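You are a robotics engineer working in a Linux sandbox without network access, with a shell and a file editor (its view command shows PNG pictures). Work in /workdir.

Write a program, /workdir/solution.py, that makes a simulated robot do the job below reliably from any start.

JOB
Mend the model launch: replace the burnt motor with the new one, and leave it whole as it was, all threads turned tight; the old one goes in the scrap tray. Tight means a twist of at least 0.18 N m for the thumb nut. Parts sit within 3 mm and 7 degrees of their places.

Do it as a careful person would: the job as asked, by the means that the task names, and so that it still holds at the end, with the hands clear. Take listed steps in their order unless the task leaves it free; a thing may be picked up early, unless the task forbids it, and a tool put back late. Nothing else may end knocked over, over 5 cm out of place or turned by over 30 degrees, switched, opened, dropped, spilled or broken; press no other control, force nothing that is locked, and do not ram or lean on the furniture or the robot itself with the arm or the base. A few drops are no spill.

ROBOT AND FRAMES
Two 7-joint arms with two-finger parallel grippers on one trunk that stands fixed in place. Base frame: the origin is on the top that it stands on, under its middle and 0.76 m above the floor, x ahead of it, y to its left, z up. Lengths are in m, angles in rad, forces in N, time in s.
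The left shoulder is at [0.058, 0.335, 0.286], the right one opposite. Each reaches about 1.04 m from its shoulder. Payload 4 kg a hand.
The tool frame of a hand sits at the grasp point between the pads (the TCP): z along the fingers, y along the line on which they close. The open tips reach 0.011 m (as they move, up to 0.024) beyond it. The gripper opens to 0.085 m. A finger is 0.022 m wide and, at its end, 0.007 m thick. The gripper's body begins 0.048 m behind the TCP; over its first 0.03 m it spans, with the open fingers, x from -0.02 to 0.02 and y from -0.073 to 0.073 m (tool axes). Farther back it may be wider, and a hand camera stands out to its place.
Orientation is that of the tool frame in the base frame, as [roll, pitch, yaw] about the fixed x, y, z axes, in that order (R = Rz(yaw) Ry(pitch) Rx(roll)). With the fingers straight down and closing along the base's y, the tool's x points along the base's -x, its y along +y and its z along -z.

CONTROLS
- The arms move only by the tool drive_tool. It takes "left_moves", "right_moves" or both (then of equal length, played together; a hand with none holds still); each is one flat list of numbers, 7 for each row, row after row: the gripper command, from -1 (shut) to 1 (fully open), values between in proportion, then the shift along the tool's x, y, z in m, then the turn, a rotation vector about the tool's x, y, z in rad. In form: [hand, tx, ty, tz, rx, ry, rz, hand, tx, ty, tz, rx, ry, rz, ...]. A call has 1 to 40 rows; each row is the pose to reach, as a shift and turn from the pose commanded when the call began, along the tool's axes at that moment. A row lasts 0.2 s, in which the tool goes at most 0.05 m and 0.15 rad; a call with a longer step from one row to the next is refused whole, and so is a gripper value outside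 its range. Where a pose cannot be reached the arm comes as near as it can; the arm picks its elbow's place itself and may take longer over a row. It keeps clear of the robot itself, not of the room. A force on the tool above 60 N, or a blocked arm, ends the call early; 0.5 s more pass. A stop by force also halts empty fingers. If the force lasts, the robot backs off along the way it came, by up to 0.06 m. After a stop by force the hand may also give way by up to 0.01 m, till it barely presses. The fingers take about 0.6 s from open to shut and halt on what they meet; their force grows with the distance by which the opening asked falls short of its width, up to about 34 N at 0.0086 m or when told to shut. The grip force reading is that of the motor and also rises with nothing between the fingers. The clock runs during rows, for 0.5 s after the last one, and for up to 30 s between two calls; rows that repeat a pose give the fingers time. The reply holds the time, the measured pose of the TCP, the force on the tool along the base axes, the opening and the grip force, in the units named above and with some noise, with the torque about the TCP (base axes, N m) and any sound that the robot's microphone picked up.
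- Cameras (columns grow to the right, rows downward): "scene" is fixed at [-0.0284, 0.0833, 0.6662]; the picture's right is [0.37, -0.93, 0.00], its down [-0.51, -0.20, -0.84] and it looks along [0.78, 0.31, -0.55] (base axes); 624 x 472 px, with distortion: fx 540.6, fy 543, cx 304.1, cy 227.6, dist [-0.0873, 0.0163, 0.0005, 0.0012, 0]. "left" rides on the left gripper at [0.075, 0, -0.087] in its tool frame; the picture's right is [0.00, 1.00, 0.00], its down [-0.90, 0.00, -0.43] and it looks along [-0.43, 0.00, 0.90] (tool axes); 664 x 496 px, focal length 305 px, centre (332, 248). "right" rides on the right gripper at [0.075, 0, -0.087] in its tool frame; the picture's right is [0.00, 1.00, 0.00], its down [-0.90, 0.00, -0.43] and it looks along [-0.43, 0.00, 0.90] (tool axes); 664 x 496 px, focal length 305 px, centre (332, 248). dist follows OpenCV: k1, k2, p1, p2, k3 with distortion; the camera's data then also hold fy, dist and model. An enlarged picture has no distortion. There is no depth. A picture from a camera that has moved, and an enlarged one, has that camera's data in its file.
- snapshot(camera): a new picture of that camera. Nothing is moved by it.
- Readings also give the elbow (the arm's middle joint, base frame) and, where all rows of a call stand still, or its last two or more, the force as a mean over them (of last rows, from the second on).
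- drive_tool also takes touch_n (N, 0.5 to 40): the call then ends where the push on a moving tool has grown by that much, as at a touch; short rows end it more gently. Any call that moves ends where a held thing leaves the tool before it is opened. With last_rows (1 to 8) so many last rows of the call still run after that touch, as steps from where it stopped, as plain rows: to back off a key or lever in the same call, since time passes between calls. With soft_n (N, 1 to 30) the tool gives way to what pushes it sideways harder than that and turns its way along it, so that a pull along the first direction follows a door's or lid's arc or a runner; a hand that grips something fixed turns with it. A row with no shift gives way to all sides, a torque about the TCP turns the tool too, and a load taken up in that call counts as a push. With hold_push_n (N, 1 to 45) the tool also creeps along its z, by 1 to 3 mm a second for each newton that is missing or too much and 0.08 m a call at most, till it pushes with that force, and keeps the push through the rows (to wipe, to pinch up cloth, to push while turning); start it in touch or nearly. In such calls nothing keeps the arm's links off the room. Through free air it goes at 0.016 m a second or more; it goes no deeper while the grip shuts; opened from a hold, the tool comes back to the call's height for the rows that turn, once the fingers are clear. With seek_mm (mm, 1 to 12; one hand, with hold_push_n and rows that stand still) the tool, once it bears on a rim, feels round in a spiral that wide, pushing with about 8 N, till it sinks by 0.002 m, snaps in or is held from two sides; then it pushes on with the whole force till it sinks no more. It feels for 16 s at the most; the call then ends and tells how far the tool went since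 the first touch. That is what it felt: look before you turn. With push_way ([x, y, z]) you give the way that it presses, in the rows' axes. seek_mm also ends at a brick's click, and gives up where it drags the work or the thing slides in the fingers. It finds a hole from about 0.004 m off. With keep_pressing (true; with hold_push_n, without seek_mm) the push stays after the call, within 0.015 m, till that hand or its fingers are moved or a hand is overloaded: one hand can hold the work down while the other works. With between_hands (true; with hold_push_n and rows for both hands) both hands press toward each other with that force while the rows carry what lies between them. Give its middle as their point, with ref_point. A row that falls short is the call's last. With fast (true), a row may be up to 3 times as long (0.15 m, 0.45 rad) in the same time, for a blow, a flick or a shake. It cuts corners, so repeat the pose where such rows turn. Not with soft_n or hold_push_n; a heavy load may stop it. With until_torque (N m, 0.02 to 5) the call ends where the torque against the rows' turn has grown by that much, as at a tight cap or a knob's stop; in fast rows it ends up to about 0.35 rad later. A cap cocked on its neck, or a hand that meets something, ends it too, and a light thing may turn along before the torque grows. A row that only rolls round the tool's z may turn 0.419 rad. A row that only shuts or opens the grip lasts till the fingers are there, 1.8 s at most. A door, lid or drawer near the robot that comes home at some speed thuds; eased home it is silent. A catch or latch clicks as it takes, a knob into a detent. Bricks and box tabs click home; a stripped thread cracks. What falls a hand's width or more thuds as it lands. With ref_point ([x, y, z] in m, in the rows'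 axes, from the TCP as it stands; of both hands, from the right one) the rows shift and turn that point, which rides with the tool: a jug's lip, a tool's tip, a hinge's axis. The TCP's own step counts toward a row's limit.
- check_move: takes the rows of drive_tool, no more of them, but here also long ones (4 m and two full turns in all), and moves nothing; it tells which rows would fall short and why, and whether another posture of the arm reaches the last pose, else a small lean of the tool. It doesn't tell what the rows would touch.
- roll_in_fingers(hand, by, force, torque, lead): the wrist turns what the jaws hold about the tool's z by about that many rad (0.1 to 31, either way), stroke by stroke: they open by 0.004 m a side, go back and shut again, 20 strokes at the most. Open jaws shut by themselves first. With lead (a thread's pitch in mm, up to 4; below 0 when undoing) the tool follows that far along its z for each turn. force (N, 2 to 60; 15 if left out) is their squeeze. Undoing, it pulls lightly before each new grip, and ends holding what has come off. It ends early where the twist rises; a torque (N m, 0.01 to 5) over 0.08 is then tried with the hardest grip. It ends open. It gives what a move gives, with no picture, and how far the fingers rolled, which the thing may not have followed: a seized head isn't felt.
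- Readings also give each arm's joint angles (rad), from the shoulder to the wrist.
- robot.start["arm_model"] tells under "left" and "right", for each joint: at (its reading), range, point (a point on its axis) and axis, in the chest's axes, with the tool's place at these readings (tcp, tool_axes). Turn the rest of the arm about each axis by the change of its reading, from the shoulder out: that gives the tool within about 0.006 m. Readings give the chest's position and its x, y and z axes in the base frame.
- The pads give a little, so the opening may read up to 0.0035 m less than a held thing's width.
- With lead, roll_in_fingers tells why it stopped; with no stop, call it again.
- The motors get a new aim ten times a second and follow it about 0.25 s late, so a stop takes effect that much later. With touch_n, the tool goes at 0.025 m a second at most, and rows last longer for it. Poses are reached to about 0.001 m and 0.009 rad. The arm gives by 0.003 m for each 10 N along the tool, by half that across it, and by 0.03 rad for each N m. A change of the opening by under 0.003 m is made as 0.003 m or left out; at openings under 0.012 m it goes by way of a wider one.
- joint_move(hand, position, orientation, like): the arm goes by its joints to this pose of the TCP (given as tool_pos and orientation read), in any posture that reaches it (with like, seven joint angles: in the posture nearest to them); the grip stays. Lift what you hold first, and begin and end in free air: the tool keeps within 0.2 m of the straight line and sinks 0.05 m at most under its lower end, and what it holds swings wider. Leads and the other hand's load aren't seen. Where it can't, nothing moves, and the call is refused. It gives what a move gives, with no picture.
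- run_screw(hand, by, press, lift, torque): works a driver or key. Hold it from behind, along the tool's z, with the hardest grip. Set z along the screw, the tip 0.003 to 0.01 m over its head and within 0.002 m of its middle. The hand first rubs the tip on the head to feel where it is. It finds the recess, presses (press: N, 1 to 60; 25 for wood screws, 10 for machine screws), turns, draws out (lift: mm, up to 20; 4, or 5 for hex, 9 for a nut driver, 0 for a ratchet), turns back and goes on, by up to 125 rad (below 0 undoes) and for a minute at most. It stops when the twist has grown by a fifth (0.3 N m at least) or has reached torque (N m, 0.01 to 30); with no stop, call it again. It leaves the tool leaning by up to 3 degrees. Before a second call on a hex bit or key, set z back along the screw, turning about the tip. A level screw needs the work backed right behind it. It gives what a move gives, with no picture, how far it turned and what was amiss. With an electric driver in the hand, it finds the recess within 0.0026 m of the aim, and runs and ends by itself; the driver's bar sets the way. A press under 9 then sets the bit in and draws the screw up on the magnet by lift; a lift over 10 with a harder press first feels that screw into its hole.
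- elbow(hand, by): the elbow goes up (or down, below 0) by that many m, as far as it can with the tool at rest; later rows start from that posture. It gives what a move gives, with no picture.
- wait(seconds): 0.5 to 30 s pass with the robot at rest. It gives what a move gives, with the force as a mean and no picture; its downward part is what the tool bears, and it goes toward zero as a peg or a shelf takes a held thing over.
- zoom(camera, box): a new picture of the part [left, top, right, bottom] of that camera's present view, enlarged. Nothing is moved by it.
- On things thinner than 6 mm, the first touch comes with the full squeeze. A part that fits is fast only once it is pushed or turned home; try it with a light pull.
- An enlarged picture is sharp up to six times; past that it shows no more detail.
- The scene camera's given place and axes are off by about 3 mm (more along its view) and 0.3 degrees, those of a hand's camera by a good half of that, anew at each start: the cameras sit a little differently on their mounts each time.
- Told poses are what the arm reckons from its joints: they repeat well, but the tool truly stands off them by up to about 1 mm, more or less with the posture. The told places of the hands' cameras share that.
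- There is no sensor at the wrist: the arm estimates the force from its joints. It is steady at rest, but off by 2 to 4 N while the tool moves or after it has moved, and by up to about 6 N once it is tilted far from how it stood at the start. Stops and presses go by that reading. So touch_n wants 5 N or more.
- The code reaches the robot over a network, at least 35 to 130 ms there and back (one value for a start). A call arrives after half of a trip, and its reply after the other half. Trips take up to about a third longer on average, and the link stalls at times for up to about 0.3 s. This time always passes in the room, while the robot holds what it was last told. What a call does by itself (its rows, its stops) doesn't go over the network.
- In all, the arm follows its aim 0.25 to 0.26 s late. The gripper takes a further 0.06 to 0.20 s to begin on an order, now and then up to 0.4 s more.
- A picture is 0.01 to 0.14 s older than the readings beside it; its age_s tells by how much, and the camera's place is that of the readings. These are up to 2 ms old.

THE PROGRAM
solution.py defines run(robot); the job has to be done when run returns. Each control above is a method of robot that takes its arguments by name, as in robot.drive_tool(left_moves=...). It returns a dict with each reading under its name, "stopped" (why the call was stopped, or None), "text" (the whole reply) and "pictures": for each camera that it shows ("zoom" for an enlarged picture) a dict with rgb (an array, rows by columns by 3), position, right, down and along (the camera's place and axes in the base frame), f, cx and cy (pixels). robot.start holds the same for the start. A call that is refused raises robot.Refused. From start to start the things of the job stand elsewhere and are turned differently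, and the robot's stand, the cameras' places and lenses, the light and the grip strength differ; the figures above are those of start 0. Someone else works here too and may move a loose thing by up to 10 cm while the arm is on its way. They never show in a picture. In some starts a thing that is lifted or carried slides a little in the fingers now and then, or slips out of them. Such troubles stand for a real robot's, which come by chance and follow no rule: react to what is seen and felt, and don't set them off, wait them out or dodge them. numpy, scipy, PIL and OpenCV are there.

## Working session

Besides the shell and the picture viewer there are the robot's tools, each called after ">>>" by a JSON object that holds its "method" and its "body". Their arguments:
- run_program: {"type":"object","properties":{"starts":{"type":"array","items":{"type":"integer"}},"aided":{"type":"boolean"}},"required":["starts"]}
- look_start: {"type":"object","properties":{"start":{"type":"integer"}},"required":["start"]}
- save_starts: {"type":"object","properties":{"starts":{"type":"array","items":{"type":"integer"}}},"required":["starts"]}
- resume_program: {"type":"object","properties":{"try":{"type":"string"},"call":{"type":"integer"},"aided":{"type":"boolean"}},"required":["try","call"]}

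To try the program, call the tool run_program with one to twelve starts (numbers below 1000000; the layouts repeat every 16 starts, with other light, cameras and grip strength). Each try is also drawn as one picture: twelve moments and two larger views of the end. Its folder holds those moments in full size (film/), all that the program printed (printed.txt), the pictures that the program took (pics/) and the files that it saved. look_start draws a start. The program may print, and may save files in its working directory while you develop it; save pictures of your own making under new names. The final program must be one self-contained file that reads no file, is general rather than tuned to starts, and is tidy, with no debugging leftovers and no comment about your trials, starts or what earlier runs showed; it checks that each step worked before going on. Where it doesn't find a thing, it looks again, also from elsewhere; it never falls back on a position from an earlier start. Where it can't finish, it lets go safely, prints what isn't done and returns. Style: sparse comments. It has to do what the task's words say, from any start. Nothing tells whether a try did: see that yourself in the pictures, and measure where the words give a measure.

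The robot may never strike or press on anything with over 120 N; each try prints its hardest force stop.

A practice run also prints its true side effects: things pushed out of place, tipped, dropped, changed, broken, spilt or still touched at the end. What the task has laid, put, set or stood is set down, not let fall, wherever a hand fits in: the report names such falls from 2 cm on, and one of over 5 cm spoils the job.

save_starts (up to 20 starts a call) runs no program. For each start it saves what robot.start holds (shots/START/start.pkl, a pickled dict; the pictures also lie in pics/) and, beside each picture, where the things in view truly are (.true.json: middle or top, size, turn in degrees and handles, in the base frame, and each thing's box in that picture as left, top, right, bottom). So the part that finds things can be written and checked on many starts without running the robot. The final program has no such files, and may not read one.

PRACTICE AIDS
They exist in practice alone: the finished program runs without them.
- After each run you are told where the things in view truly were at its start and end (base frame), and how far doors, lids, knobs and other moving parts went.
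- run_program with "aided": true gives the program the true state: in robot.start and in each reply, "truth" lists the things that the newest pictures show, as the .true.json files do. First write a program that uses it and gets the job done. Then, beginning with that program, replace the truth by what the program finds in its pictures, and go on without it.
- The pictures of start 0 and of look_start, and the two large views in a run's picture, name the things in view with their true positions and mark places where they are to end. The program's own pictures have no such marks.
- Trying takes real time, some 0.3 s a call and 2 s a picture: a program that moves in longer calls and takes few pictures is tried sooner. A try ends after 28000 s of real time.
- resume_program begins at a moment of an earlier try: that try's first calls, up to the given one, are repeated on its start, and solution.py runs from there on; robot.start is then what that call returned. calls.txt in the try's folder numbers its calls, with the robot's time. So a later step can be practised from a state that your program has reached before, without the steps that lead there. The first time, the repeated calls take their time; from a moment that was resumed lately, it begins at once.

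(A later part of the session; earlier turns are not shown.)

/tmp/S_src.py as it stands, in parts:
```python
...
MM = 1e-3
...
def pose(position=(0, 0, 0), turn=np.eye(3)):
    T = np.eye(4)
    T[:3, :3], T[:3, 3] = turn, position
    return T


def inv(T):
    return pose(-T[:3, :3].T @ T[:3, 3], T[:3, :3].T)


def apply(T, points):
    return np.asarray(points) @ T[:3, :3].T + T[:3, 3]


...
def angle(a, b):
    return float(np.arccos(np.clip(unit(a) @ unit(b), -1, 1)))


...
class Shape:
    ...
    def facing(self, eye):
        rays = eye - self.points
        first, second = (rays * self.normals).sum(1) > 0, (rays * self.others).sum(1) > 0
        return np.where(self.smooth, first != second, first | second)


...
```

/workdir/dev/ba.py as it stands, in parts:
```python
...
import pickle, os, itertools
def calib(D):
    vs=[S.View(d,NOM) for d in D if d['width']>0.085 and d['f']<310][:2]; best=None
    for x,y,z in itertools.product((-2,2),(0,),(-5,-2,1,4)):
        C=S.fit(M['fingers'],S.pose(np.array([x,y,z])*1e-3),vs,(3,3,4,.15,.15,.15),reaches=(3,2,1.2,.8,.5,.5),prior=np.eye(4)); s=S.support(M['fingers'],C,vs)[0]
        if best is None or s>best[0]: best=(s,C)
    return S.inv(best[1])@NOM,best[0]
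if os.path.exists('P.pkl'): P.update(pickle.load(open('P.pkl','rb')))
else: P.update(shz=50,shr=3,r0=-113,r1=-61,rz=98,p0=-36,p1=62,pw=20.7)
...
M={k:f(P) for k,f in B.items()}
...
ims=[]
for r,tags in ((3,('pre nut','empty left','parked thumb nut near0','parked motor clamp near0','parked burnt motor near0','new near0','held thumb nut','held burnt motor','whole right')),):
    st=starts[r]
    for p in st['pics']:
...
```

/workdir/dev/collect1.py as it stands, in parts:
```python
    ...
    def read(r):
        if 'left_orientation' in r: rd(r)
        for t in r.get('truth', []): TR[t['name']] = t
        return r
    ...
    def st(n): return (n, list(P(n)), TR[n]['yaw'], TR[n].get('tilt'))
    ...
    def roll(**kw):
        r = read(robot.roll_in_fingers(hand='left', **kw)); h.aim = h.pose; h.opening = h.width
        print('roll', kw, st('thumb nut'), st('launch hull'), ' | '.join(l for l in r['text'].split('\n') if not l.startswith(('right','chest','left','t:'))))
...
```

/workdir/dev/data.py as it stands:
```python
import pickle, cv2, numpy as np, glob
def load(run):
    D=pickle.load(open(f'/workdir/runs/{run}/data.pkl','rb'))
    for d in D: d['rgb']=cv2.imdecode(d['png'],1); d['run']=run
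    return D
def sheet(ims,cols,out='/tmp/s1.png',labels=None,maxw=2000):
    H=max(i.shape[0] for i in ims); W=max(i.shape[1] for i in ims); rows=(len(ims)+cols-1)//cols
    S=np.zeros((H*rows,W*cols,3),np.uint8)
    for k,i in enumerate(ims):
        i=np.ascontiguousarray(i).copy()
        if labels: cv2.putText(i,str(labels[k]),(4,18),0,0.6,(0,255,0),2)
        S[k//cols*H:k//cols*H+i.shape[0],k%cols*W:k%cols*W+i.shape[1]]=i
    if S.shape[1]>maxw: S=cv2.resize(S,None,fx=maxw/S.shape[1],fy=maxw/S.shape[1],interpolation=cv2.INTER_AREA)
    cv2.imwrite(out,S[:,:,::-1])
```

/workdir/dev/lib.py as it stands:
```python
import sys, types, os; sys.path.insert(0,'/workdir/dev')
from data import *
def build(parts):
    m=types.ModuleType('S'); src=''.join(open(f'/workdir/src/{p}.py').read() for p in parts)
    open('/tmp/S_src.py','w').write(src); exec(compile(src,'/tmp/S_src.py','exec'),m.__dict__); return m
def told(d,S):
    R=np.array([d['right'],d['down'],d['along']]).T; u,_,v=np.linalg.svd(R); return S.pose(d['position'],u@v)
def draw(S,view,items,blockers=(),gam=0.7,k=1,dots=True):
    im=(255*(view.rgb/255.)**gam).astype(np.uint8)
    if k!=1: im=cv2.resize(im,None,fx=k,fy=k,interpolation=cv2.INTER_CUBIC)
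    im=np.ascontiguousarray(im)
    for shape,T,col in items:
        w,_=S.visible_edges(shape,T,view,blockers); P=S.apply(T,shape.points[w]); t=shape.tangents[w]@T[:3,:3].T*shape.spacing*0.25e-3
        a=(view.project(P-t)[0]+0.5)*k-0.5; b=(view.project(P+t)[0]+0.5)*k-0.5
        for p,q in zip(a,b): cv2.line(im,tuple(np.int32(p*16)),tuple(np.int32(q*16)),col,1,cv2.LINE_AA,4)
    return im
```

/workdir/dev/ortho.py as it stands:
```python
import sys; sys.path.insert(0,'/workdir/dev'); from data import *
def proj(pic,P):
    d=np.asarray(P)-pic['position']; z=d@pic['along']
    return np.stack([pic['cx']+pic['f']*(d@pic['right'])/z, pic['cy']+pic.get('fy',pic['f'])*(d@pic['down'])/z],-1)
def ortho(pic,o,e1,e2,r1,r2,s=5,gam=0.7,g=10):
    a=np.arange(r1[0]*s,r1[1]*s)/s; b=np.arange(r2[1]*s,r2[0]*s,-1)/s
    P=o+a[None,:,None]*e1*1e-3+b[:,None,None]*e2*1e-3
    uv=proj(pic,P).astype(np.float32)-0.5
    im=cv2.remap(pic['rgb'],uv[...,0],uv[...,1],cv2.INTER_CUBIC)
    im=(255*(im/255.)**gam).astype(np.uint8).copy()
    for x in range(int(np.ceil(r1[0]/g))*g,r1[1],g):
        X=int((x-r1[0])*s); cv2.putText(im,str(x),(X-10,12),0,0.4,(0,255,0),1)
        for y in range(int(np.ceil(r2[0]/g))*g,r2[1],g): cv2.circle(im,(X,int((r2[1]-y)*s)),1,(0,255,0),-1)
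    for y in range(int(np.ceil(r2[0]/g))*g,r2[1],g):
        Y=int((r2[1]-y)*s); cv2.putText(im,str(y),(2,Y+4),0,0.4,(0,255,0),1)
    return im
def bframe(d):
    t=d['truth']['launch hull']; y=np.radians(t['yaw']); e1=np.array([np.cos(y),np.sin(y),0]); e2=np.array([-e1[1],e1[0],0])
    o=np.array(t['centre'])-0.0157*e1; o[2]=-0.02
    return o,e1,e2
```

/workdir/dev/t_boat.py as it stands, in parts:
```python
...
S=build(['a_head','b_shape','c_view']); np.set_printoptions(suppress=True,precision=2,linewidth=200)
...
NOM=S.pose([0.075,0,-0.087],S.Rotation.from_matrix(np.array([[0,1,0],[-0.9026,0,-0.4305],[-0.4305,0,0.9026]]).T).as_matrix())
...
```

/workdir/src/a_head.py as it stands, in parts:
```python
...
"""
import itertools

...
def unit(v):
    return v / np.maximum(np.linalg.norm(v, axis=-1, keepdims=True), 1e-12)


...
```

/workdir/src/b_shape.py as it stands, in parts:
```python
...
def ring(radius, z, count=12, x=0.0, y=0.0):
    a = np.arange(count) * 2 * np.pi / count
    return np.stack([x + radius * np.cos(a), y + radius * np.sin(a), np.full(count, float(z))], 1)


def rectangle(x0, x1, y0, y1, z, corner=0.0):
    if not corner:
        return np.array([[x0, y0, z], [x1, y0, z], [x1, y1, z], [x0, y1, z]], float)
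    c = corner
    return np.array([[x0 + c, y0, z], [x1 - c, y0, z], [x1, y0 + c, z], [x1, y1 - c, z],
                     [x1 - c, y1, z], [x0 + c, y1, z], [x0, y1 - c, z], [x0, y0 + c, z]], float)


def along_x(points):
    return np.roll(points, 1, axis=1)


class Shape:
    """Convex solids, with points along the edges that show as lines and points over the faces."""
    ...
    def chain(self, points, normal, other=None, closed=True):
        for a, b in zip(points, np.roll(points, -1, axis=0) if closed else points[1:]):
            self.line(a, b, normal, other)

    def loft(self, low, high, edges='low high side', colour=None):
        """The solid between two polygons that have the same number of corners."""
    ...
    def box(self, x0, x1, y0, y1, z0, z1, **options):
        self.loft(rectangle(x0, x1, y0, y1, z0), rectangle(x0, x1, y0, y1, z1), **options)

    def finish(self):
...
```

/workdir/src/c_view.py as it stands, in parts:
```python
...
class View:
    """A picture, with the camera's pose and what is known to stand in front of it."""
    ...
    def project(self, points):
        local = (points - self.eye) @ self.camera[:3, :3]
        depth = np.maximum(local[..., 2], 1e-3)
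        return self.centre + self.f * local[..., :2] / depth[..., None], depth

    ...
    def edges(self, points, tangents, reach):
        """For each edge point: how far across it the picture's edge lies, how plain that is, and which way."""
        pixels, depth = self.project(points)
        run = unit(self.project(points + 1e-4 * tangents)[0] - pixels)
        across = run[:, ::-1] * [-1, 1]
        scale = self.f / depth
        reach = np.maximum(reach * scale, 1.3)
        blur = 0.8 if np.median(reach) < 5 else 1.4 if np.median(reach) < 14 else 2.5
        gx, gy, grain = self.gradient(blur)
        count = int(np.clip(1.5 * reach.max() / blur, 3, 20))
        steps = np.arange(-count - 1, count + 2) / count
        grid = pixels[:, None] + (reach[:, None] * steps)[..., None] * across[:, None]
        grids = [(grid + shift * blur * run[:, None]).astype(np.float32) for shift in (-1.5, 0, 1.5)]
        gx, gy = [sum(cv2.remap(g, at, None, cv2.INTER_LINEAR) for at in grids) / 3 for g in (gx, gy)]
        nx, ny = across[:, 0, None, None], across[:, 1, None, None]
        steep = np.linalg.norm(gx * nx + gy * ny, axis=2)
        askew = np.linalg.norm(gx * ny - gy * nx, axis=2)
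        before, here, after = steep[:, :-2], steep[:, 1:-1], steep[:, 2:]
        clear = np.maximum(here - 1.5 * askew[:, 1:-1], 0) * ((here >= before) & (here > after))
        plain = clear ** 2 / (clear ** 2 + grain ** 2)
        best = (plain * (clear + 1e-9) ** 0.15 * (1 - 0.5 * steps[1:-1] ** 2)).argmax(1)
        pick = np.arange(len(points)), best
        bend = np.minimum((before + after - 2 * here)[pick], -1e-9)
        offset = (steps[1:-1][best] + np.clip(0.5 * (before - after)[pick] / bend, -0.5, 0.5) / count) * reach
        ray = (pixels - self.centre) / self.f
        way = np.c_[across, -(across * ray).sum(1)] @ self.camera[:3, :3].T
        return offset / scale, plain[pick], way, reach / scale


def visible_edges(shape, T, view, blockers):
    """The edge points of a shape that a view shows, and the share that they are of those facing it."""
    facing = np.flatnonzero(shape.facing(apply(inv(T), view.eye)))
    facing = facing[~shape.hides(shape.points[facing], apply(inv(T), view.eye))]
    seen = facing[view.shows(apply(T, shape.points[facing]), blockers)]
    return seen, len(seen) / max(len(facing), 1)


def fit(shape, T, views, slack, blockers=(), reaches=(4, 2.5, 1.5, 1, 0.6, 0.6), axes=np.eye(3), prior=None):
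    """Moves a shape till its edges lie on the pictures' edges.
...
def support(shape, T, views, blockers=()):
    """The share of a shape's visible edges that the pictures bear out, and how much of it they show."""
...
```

View /tmp/s1.png

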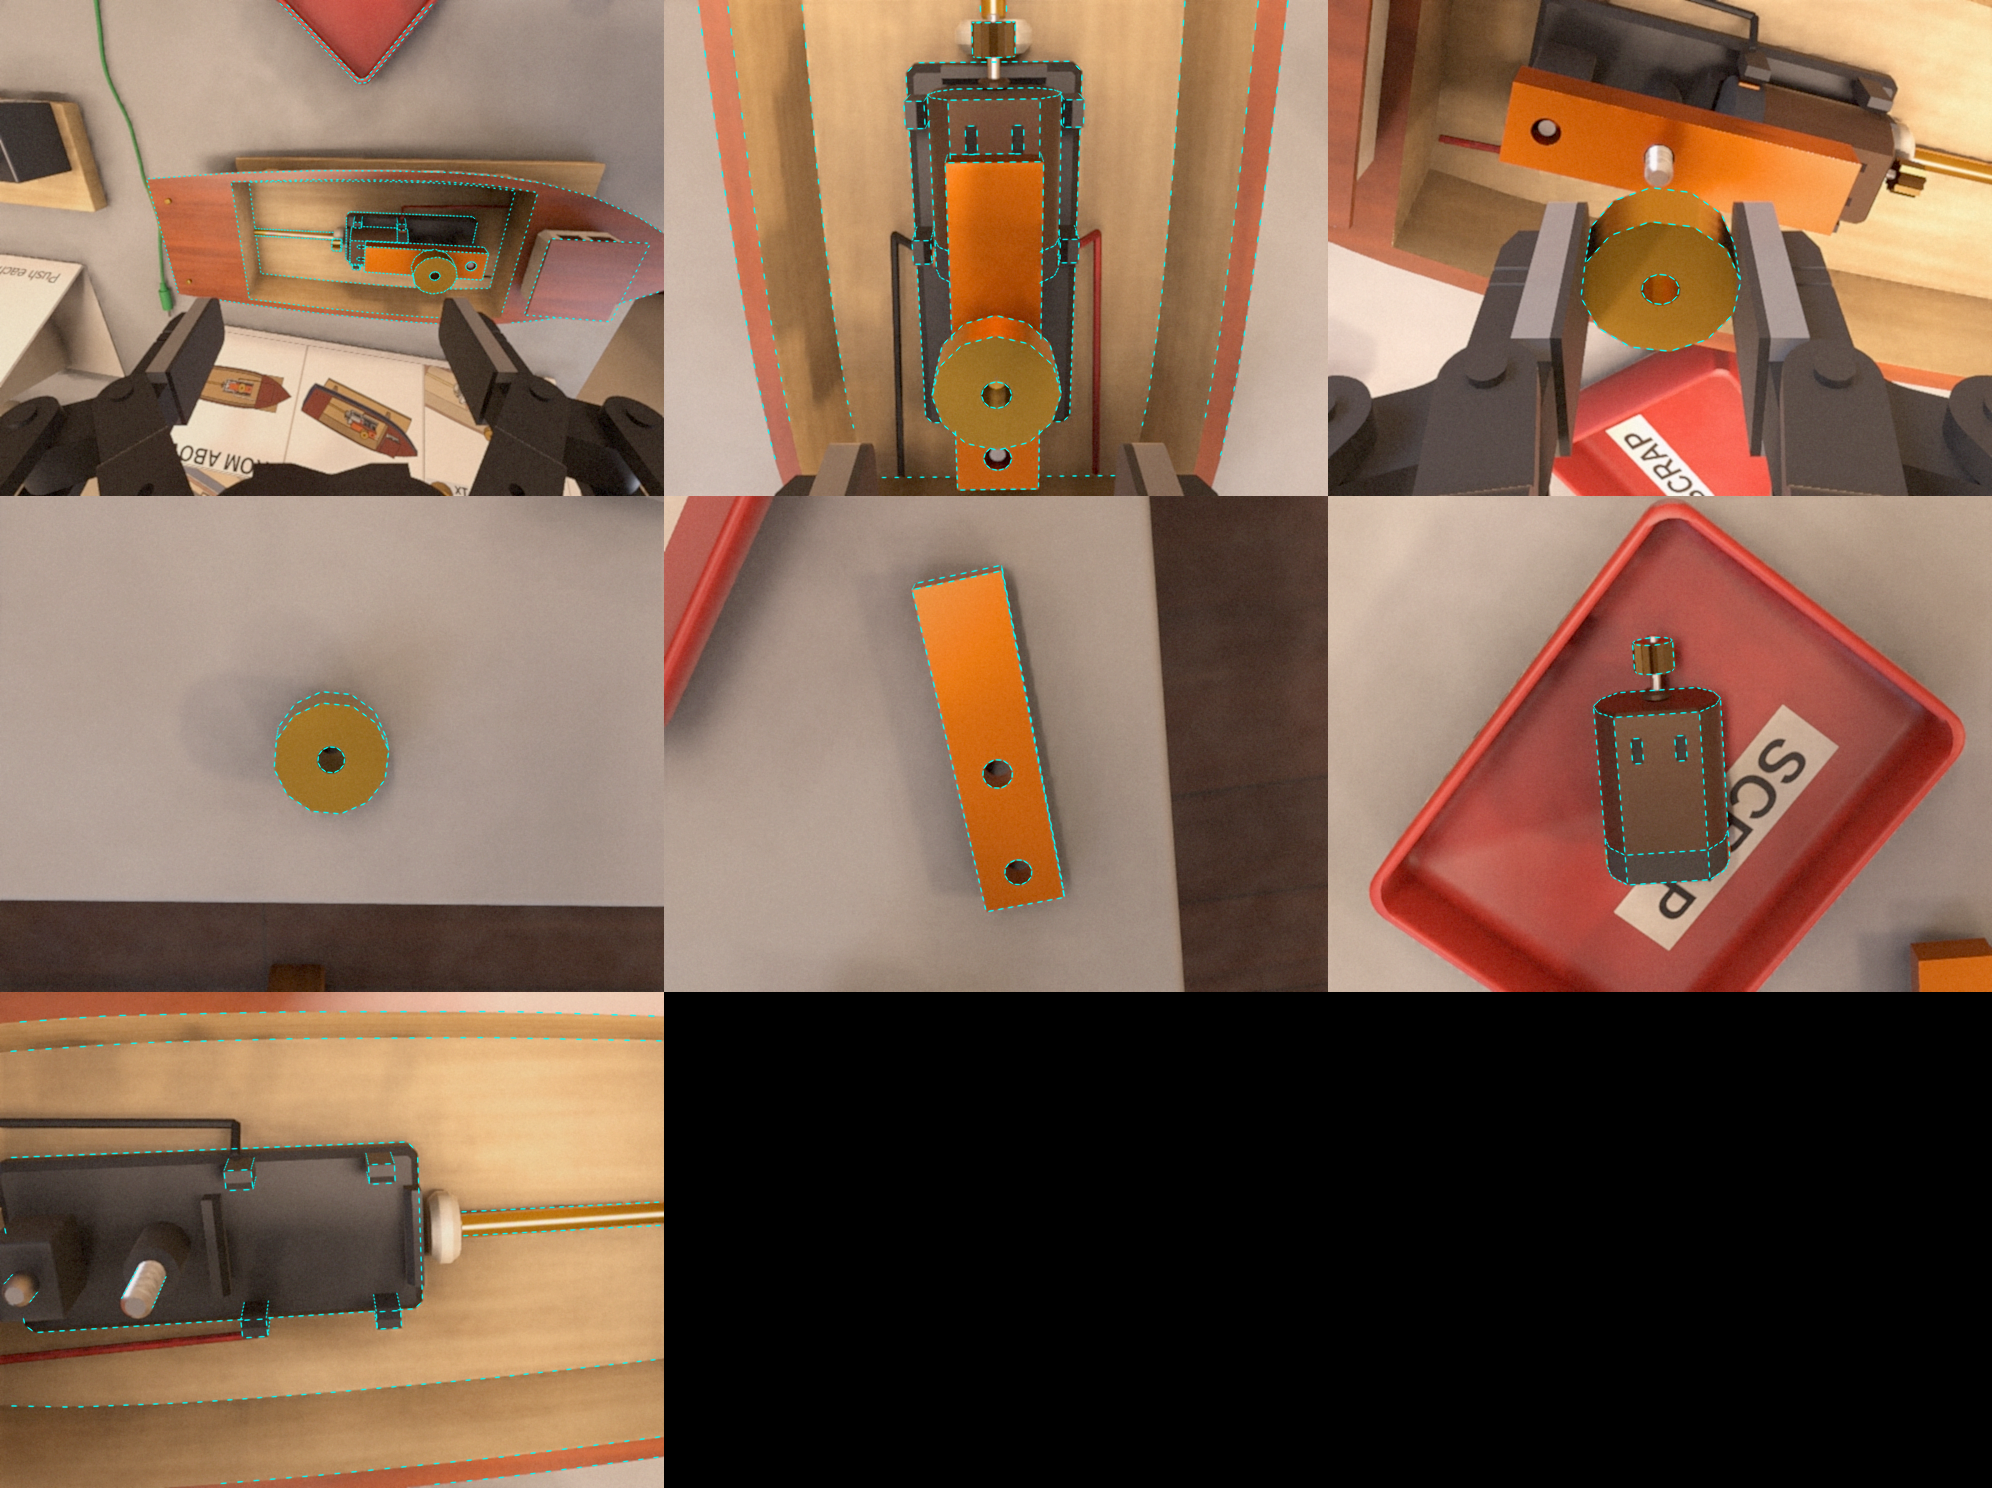

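```bash
cd /workdir; python3 - <<'EOF'
s=open('src/c_view.py').read()
s=s.replace('''

def visible_edges(''','''
    def maps(self, zoom):
        """The picture shrunk by zoom, as one map of nearby edges for each of eight directions."""
        if ('maps', zoom) not in self.cache:
            small = cv2.resize(self.image, None, fx=zoom, fy=zoom, interpolation=cv2.INTER_AREA)
            small = cv2.GaussianBlur(small, (0, 0), 0.6)
            gx, gy = [cv2.Sobel(small, cv2.CV_32F, *d, scale=1 / 8) for d in ((1, 0), (0, 1))]
            doubled = (gx * gx - gy * gy).sum(2) + 2j * (gx * gy).sum(2)
            steep = np.sqrt(np.abs(doubled))
            grain = max(2.5 * np.median(steep), 0.012)
            plain = steep ** 2 / (steep ** 2 + grain ** 2)
            layers = []
            for k in range(8):
                layer = plain * np.maximum(np.cos(np.angle(doubled) - k * np.pi / 4), 0) ** 2
                layer = layer.astype(np.float32) * (steep >= 0.75 * cv2.dilate(steep, np.ones((3, 3))))
                layer = 0.7 * cv2.dilate(layer, np.ones((3, 3))) + 0.3 * layer
                layers.append(layer - 0.6 * cv2.blur(layer, (15, 15)))
            self.cache['maps', zoom] = np.array(layers)
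        return self.cache['maps', zoom]

    def gather(self, layers, zoom, which, points, shifts):
        """The mean that the points read from their layers, for each shift."""
        turn = self.camera[:3, :3]
        local, shifts = ((points - self.eye) @ turn).astype(np.float32), (shifts @ turn).astype(np.float32)
        scale = np.float32(self.f * zoom) / (local[:, 2] + shifts[:, 2, None])
        column, row = [np.clip((local[:, i] + shifts[:, i, None]) * scale + np.float32((self.centre[i] + 0.5) * zoom),
                               0, layers.shape[2 - i] - 1).astype(np.int32) for i in (0, 1)]
        return layers.ravel()[(which * layers.shape[1] + row) * layers.shape[2] + column].mean(1)

    def scan(self, shape, T, shifts, cell):
        """How well the shape's edges match, to about cell mm, at each shift from the pose."""
        which = np.flatnonzero(shape.facing(apply(inv(T), self.eye)))
        which = which[np.linspace(0, len(which) - 1, min(len(which), 80)).astype(int)]
        points = apply(T, shape.points[which])
        pixels, depth = self.project(points)
        run = self.project(points + 1e-4 * shape.tangents[which] @ T[:3, :3].T)[0] - pixels
        direction = np.round(np.arctan2(run[:, 0], -run[:, 1]) * 8 / np.pi).astype(np.int32) % 8
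        zoom = min(1.0, 2 ** (round(3 * np.log2(self.project(T[:3, 3])[1] / (self.f * cell * MM))) / 3))
        return self.gather(self.maps(zoom), zoom, direction, points, shifts)


def grid(step, *halves):
    return np.array(list(itertools.product(*[np.arange(-(h // step), h // step + 1) * step * MM for h in halves])))


def visible_edges(''')
s=s.replace("        grid = pixels[:, None] +","        comb = pixels[:, None] +").replace("grids = [(grid + shift","combs = [(comb + shift").replace("for at in grids","for at in combs")
open('src/c_view.py','w').write(s)
s=open('dev/ba.py').read()
a=s.index('def calib'); b=s.index("if os.path.exists('P.pkl')")
s=s[:a]+'''def calib(D):
    vs=[S.View(d,NOM) for d in D if d['width']>0.085 and d['f']<310][:2]; g=S.grid(1,7,7,9)
    sc=sum(v.scan(M['fingers'],np.eye(4),g,0.55) for v in vs)
    C=S.fit(M['fingers'],S.pose(g[sc.argmax()]),vs,(3,3,4,.15,.15,.15),reaches=(1.5,1.2,.8,.5,.5),prior=np.eye(4))
    return S.inv(C)@NOM,S.support(M['fingers'],C,vs)[0]
'''+s[b:]
s=s.replace("ims=[]\nfor r,tags","pickle.dump({st['r']:st['mount'] for st in starts},open('mounts.pkl','wb'))\nims=[]\nfor r,tags")
open('dev/ba.py','w').write(s)
EOF
cd dev; FS=1e-5 SET="dict(nh=11)" SCHED="((3,0),(2,0),(1.5,1),(1,1),(.7,1),(.6,1),(.5,1),(.5,1))" python3 ba.py
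python3 - <<'EOF'
from data import *
ims=[];lb=[]
for r,t in ((100,'drop thumb nut near-100'),(101,'drop thumb nut near0'),(109,'drop thumb nut near-100'),(106,'drop burnt motor aft'),(100,'drop new motor right'),(101,'drop motor clamp near0')):
    d=[d for d in load(f'014_start{r}') if d['tag']==t][0]; ims.append(d['rgb']); lb.append(f'{r} {t}')
sheet(ims,3,labels=lb)
EOF
```

```text
fx=10.99 fa=1.69 fb=6.84 fz0=-26.35 fz1=7.91 deck=76.30 floor=46.67 bow=-175.00 stern=206.03 c0=-59.05 c1=140.90 wall=5.96 d1=18.08 d2=35.17 d3=47.11 d4=54.63 d5=58.45 d6=59.86 d7=59.87 d8=58.99 d9=55.97 d10=50.41 f0=-58.67 f1=140.64 w0=41.51 w1=44.57 w2=45.78 w3=45.83 w4=45.00 w5=42.47 p0=-35.70 p1=61.52 pw=20.88 ch=1.30 studr=3.12 pinu=-25.88 pinr=3.06 q0=17.08 q1=49.05 qv=15.57 qw=20.06 qz=67.15 ql=5.92 r0=-113.28 r1=-61.70 rw=27.49 rz=98.85 shr=3.03 shz=49.11 nr=13.61 nh=11.02 nb=7.00 nhole=3.25 cl0=-35.10 cl1=45.16 cw=10.08 cz=9.79 chole=3.60 cpin=-26.02 chole2=3.45 mr=15.03 mh=11.50 ml=21.03 mcap=8.11 mch=0.66 v0=9.15 v1=15.12 vy0=3.75 vy1=6.24 pi0=28.20 pi1=35.04 pir=4.72 tl=59.75 tw=44.80 th=27.76 tc=4.70 twall=2.37
100 0.98 [-1.89  0.34  1.83] [ 0.06 -0.03 -0.12] f-0.000 boat [ 0.04 -0.29  0.12] tool sd [0.15 0.17 0.2 ]
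101 0.99 [2.76 1.27 2.98] [ 0.07 -0.07 -0.01] f-0.000 boat [-0.51 -0.19  0.2 ] tool sd [0.13 0.2  0.3 ]
102 0.91 [ 1.78 -3.3  -4.34] [-0.11  0.05 -0.06] f+0.000 boat [-0.97 -1.99 -0.41] tool sd [0.22 0.23 0.24]
103 0.95 [0.38 0.12 1.96] [-0.01  0.    0.01] f-0.000 boat [-0.66  0.05  0.12] tool sd [0.15 0.14 0.24]
104 0.97 [ 0.44  1.07 -0.04] [-0.12 -0.01  0.04] f-0.000 boat [-0.37  0.11 -0.01] tool sd [0.07 0.15 0.1 ]
105 0.96 [ 0.88 -0.13 -2.88] [-0.05 -0.12  0.04] f-0.000 boat [-0.52 -0.48  0.05] tool sd [0.15 0.17 0.3 ]
106 0.99 [ 1.39  0.66 -1.41] [ 0.06 -0.14  0.01] f-0.000 boat [1.28 0.35 0.47] tool sd [0.19 0.23 0.23]
107 0.96 [ 0.16  0.96 -2.17] [0.09 0.07 0.13] f-0.000 boat [-0.31 -1.72 -0.33] tool sd [0.06 0.15 0.15]
108 0.97 [ 0.74  0.26 -0.58] [ 0.14 -0.01 -0.01] f+0.000 boat [-0.78 -0.24 -0.02] tool sd [0.16 0.13 0.08]
109 0.96 [-0.5  -0.82  0.65] [-0.04 -0.02  0.01] f-0.000 boat [ 0.28 -0.81 -0.  ] tool sd [0.1  0.1  0.17]
110 0.94 [-2.52  1.29  2.06] [ 0.09 -0.1   0.02] f+0.000 boat [0.39 0.06 0.05] tool sd [0.2  0.16 0.15]
111 0.95 [ 1.7   1.05 -2.14] [-0.1  -0.06 -0.08] f-0.000 boat [-0.43 -0.3  -0.42] tool sd [0.09 0.18 0.16]
thumb nut [-0.07  0.02 97.09] [0.06 0.02 0.16]
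motor clamp [-0.06  0.03 81.98] [0.04 0.02 0.1 ]
burnt motor [35.84 -0.05 65.57] [0.03 0.2  0.14]
```

View /tmp/s1.png

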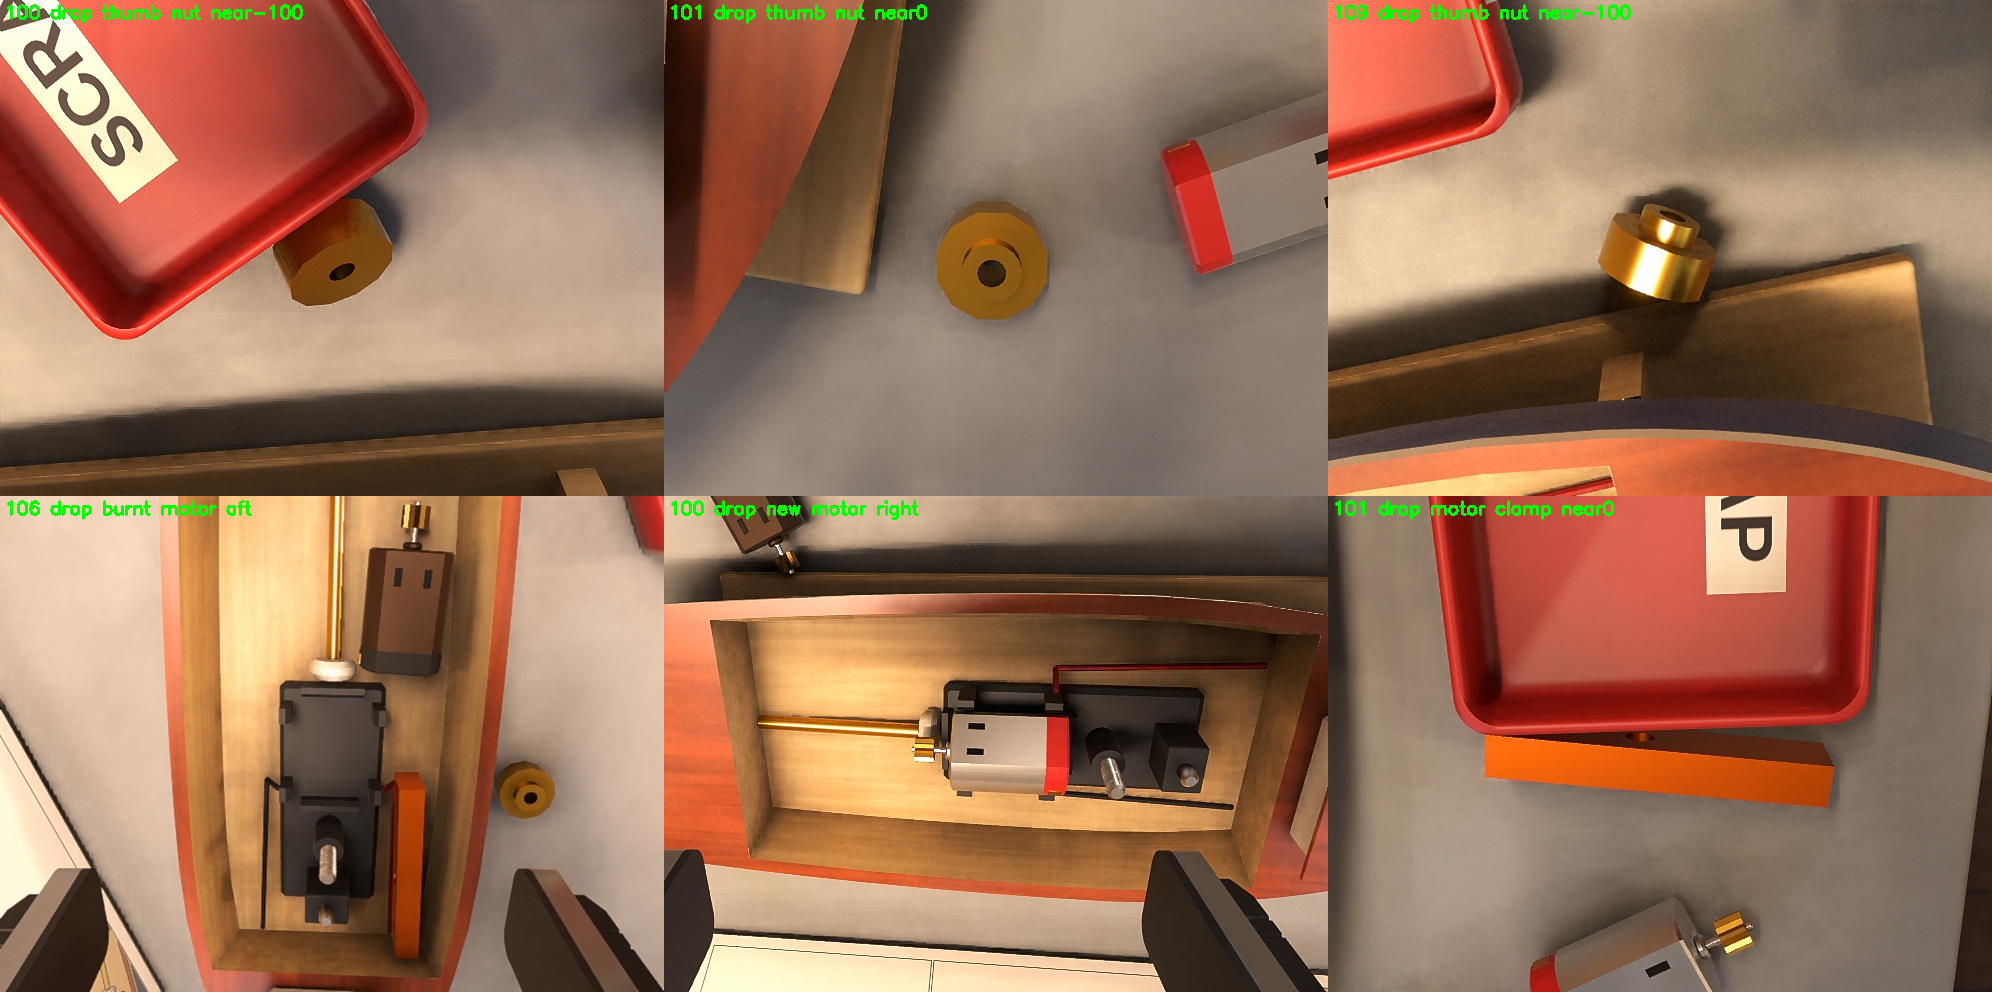

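```bash
cd /workdir
cat >> src/b_shape.py <<'EOF'
RED, ORANGE, BRASS, STEEL, CHARRED = range(5)
DECK_HEIGHT, FLOOR_HEIGHT, STUD_HEIGHT = 76.3, 46.7, 97.0


def boat_shape():
    """The origin is on the table under the stud, and x points aft."""
    s = Shape(4)
    x = np.array([-175, -150, -120, -90, -59, -30, 0, 35, 80, 141, 206])
    beam = np.array([0.01, 18.1, 35.2, 47.1, 54.6, 58.5, 59.9, 59.9, 59, 56, 50.4])
    well, rim, sole = x[4:10], beam[4:10] - 6, beam[4:10] * 0.765
    deck, floor = DECK_HEIGHT, FLOOR_HEIGHT

    def outline(xs, halves, z):
        side = np.c_[xs, halves, np.full(len(xs), z)]
        return np.vstack([side * [1, -1, 1], side[::-1]])

    for line in outline(x, beam, deck), outline(well, rim, deck), outline(well, sole, floor):
        s.chain(line, Z)
    s.loft(outline(np.maximum(x[:5], -140 + np.arange(5)), 0.7 * beam[:5], 30), outline(x[:5], beam[:5], deck), '')
    s.loft(outline(x[9:], 0.75 * beam[9:], 30), outline(x[9:], beam[9:], deck), '')
    s.loft(outline(well, 0.75 * beam[4:10], 30), outline(well, sole + 6, floor), '')
    for side, i in itertools.product((-1, 1), range(5)):
        s.loft(*[np.array([[well[j], sole[j], floor], [well[j], sole[j] + 6, floor], [well[j], rim[j] + 6, deck],
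                           [well[j], rim[j], deck]]) * [1, side, 1] for j in (i, i + 1)], '')
    s.box(-113.3, -61.7, -27.5, 27.5, 97, 98.9, edges='high')
    s.box(-110, -63, -25, 25, deck, 100, edges='')
    s.box(STAND0, STAND1, -STANDW, STANDW, 0, STANDH, edges='')
    for chock in CHOCKS:
        s.box(chock, chock + 10, -CHOCKW, CHOCKW, STANDH, 30, edges='')
    s.spacing = 2.5
    plate = [rectangle(-35.7, 61.5, -20.9, 20.9, z, 2) for z in (floor, 52.7)]
    s.loft(*plate, 'low high rims')
    s.box(-34.4, 60.2, -19.6, 19.6, 52.7, 54, edges='')
    s.loft(ring(5.5, 54), ring(5.5, 74), '')
    s.loft(ring(3.1, 74, 16), ring(3.1, STUD_HEIGHT - 1.5, 16), 'side')
    s.box(-32, -20, -8, 8, 54, 77, edges='')
    s.loft(ring(3.05, 77, 16, -26), ring(3.05, 84, 16, -26), 'side')
    for post, side in itertools.product((17.05, 49.05), (-1, 1)):
        s.box(post, post + 5.9, side * 15.6, side * 20.05, 54, 67.1, edges='high side')
    for stop in (11, 57.5):
        s.box(stop, stop + 3.4, -13, 13, 54, 60, edges='')
    s.loft(along_x(ring(9, 65, 8, 0, 50)), along_x(ring(9, 72, 8, 0, 50)), '')
    s.loft(along_x(ring(3, 72, 16, 0, 49.1)), along_x(ring(3, 141, 16, 0, 49.1)), 'side')
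    return s.finish()


def tray_shape():
    s = Shape(4)
    s.chain(rectangle(-59.8, 59.8, -44.8, 44.8, 27.8, 4.7), Z)
    s.chain(rectangle(-57.4, 57.4, -42.4, 42.4, 27.8, 2.7), Z)
    s.box(-56, 56, -41, 41, 0, 4, edges='', colour=RED)
    for side in (-1, 1):
        s.box(side * 55.5, side * 59.5, -41, 41, 0, 27.5, edges='', colour=RED)
        s.box(-56, 56, side * 40.5, side * 44.5, 0, 27.5, edges='', colour=RED)
    return s.finish()


def nut_shape():
    s = Shape(2.3)
    s.loft(ring(13.6, -5.5), ring(13.6, 5.5), colour=BRASS)
    s.loft(ring(7, -10.5), ring(7, -5.5), colour=BRASS)
    s.chain(ring(3.25, 5.5), Z)
    s.chain(ring(3.25, -10.5), -Z)
    return s.finish()


def clamp_shape():
    s = Shape(2.5)
    s.box(-40.1, 40.1, -10.08, 10.08, -4.95, 4.95, colour=ORANGE)
    for side in (-1, 1):
        s.chain(ring(3.6, side * 4.95, x=-5), side * Z)
        s.chain(ring(3.45, side * 4.95, x=-31), side * Z)
    return s.finish()


def motor_shape(body, cap):
    """The pinion is at the +x end."""
    s = Shape(2.5)
    arc = np.arcsin(11.5 / 15) * np.linspace(-1, 1, 5)
    arc = np.r_[arc, arc + np.pi]

    def section(x):
        return np.c_[np.full(10, x), 15 * np.cos(arc), 15 * np.sin(arc)]

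    s.loft(section(-20.6), section(-12.9), 'low side', cap)
    s.loft(section(-12.9), section(20.4), 'high side', body)
    for a, b in zip(section(-12.9), np.roll(section(-12.9), 1, axis=0)):
        s.line(a, b, unit((a + b) * [0, 1, 1]))
    for side, top in itertools.product((-1, 1), repeat=2):
        s.chain(rectangle(9.15, 15.1, side * 3.75, side * 6.25, top * 11.5), top * Z)
    s.loft(along_x(ring(4.7, 28.2, 10)), along_x(ring(4.7, 35, 10)))
    return s.finish()


def pad_shape():
    """The light sides of the two pads at full opening, in the tool frame."""
    s = Shape(1.5)
    for side in (-1, 1):
        s.chain(along_x(rectangle(side * 44.3, side * 49.45, -26.35, 7.9, 11)), X)
        s.box(-11, 10.5, side * 44.3, side * 49.45, -26.35, 7.9, edges='')
    return s.finish()


def tip_length(opening):
    """How far the fingertips reach beyond the TCP; they swing forward as they close."""
    return 0.024 - 0.013 * (max(opening - 0.02, 0) / 0.065) ** 2


@functools.cache
def gripper_shape(opening_mm):
    s = Shape(3)
    half, tip = opening_mm / 2, tip_length(opening_mm * MM) / MM
    for side in (-1, 1):
        s.loft(rectangle(-11, 11, side * half, side * (half + 7), tip - 38),
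               rectangle(-11, 11, side * half, side * (half + 7), tip - 3.5))
        s.loft(rectangle(-11, 11, side * half, side * (half + 7), tip - 3.5),
               rectangle(-8, 8, side * half, side * (half + 7), tip), 'high')
        s.loft(rectangle(-8, 8, side * (half + 7), side * (half + 13.5), tip - 38),
               rectangle(-6.5, 6.5, side * (half + 7), side * (half + 13), tip - 9), 'high side')
    s.spacing = 7
    for side in (-1, 1):
        s.loft(rectangle(-14, 14, side * half, side * (half + 16), tip - 37),
               rectangle(-19, 19, side * half, side * min(half + 38, 75), tip - 50))
        s.box(-20, 20, side * min(half, 20), side * max(min(half + 38, 75), 66), -92, tip - 50)
    s.box(-21, 21, -25, 25, -92, -48)
    s.spacing = 12
    s.loft(ring(46, -200, 8), ring(46, -83, 8))
    s.box(-56, -30, -25, 25, -150, -83)
    s.box(40, 100, -46, 46, -117, -88.5)
    return s.finish()


EOF
sed -i 's/^import itertools/import functools\nimport itertools/' src/a_head.py
cd dev; python3 - <<'EOF'
from ortho import *
D=load('014_start105'); Z=np.array([0,0,1.]); ims=[]
from lib import *; S=build(['a_head']); m=pickle.load(open('mounts.pkl','rb'))[105]
for i in (34,35,32):
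    d=D[i]; C=d['tool']@m; d.update(position=C[:3,3],right=C[:3,0],down=C[:3,1],along=C[:3,2])
    o,e1,e2=bframe(d); ims.append(ortho(d,o+0.008*Z,e1,e2,(-150,180),(-80,-10),s=5,gam=0.45))
d=D[34]; ims.append(ortho(d,o-0.055*e2,e1,Z,(-150,180),(-10,60),s=5,gam=0.45))
sheet(ims,1)
EOF
```

```text
(no output)
```

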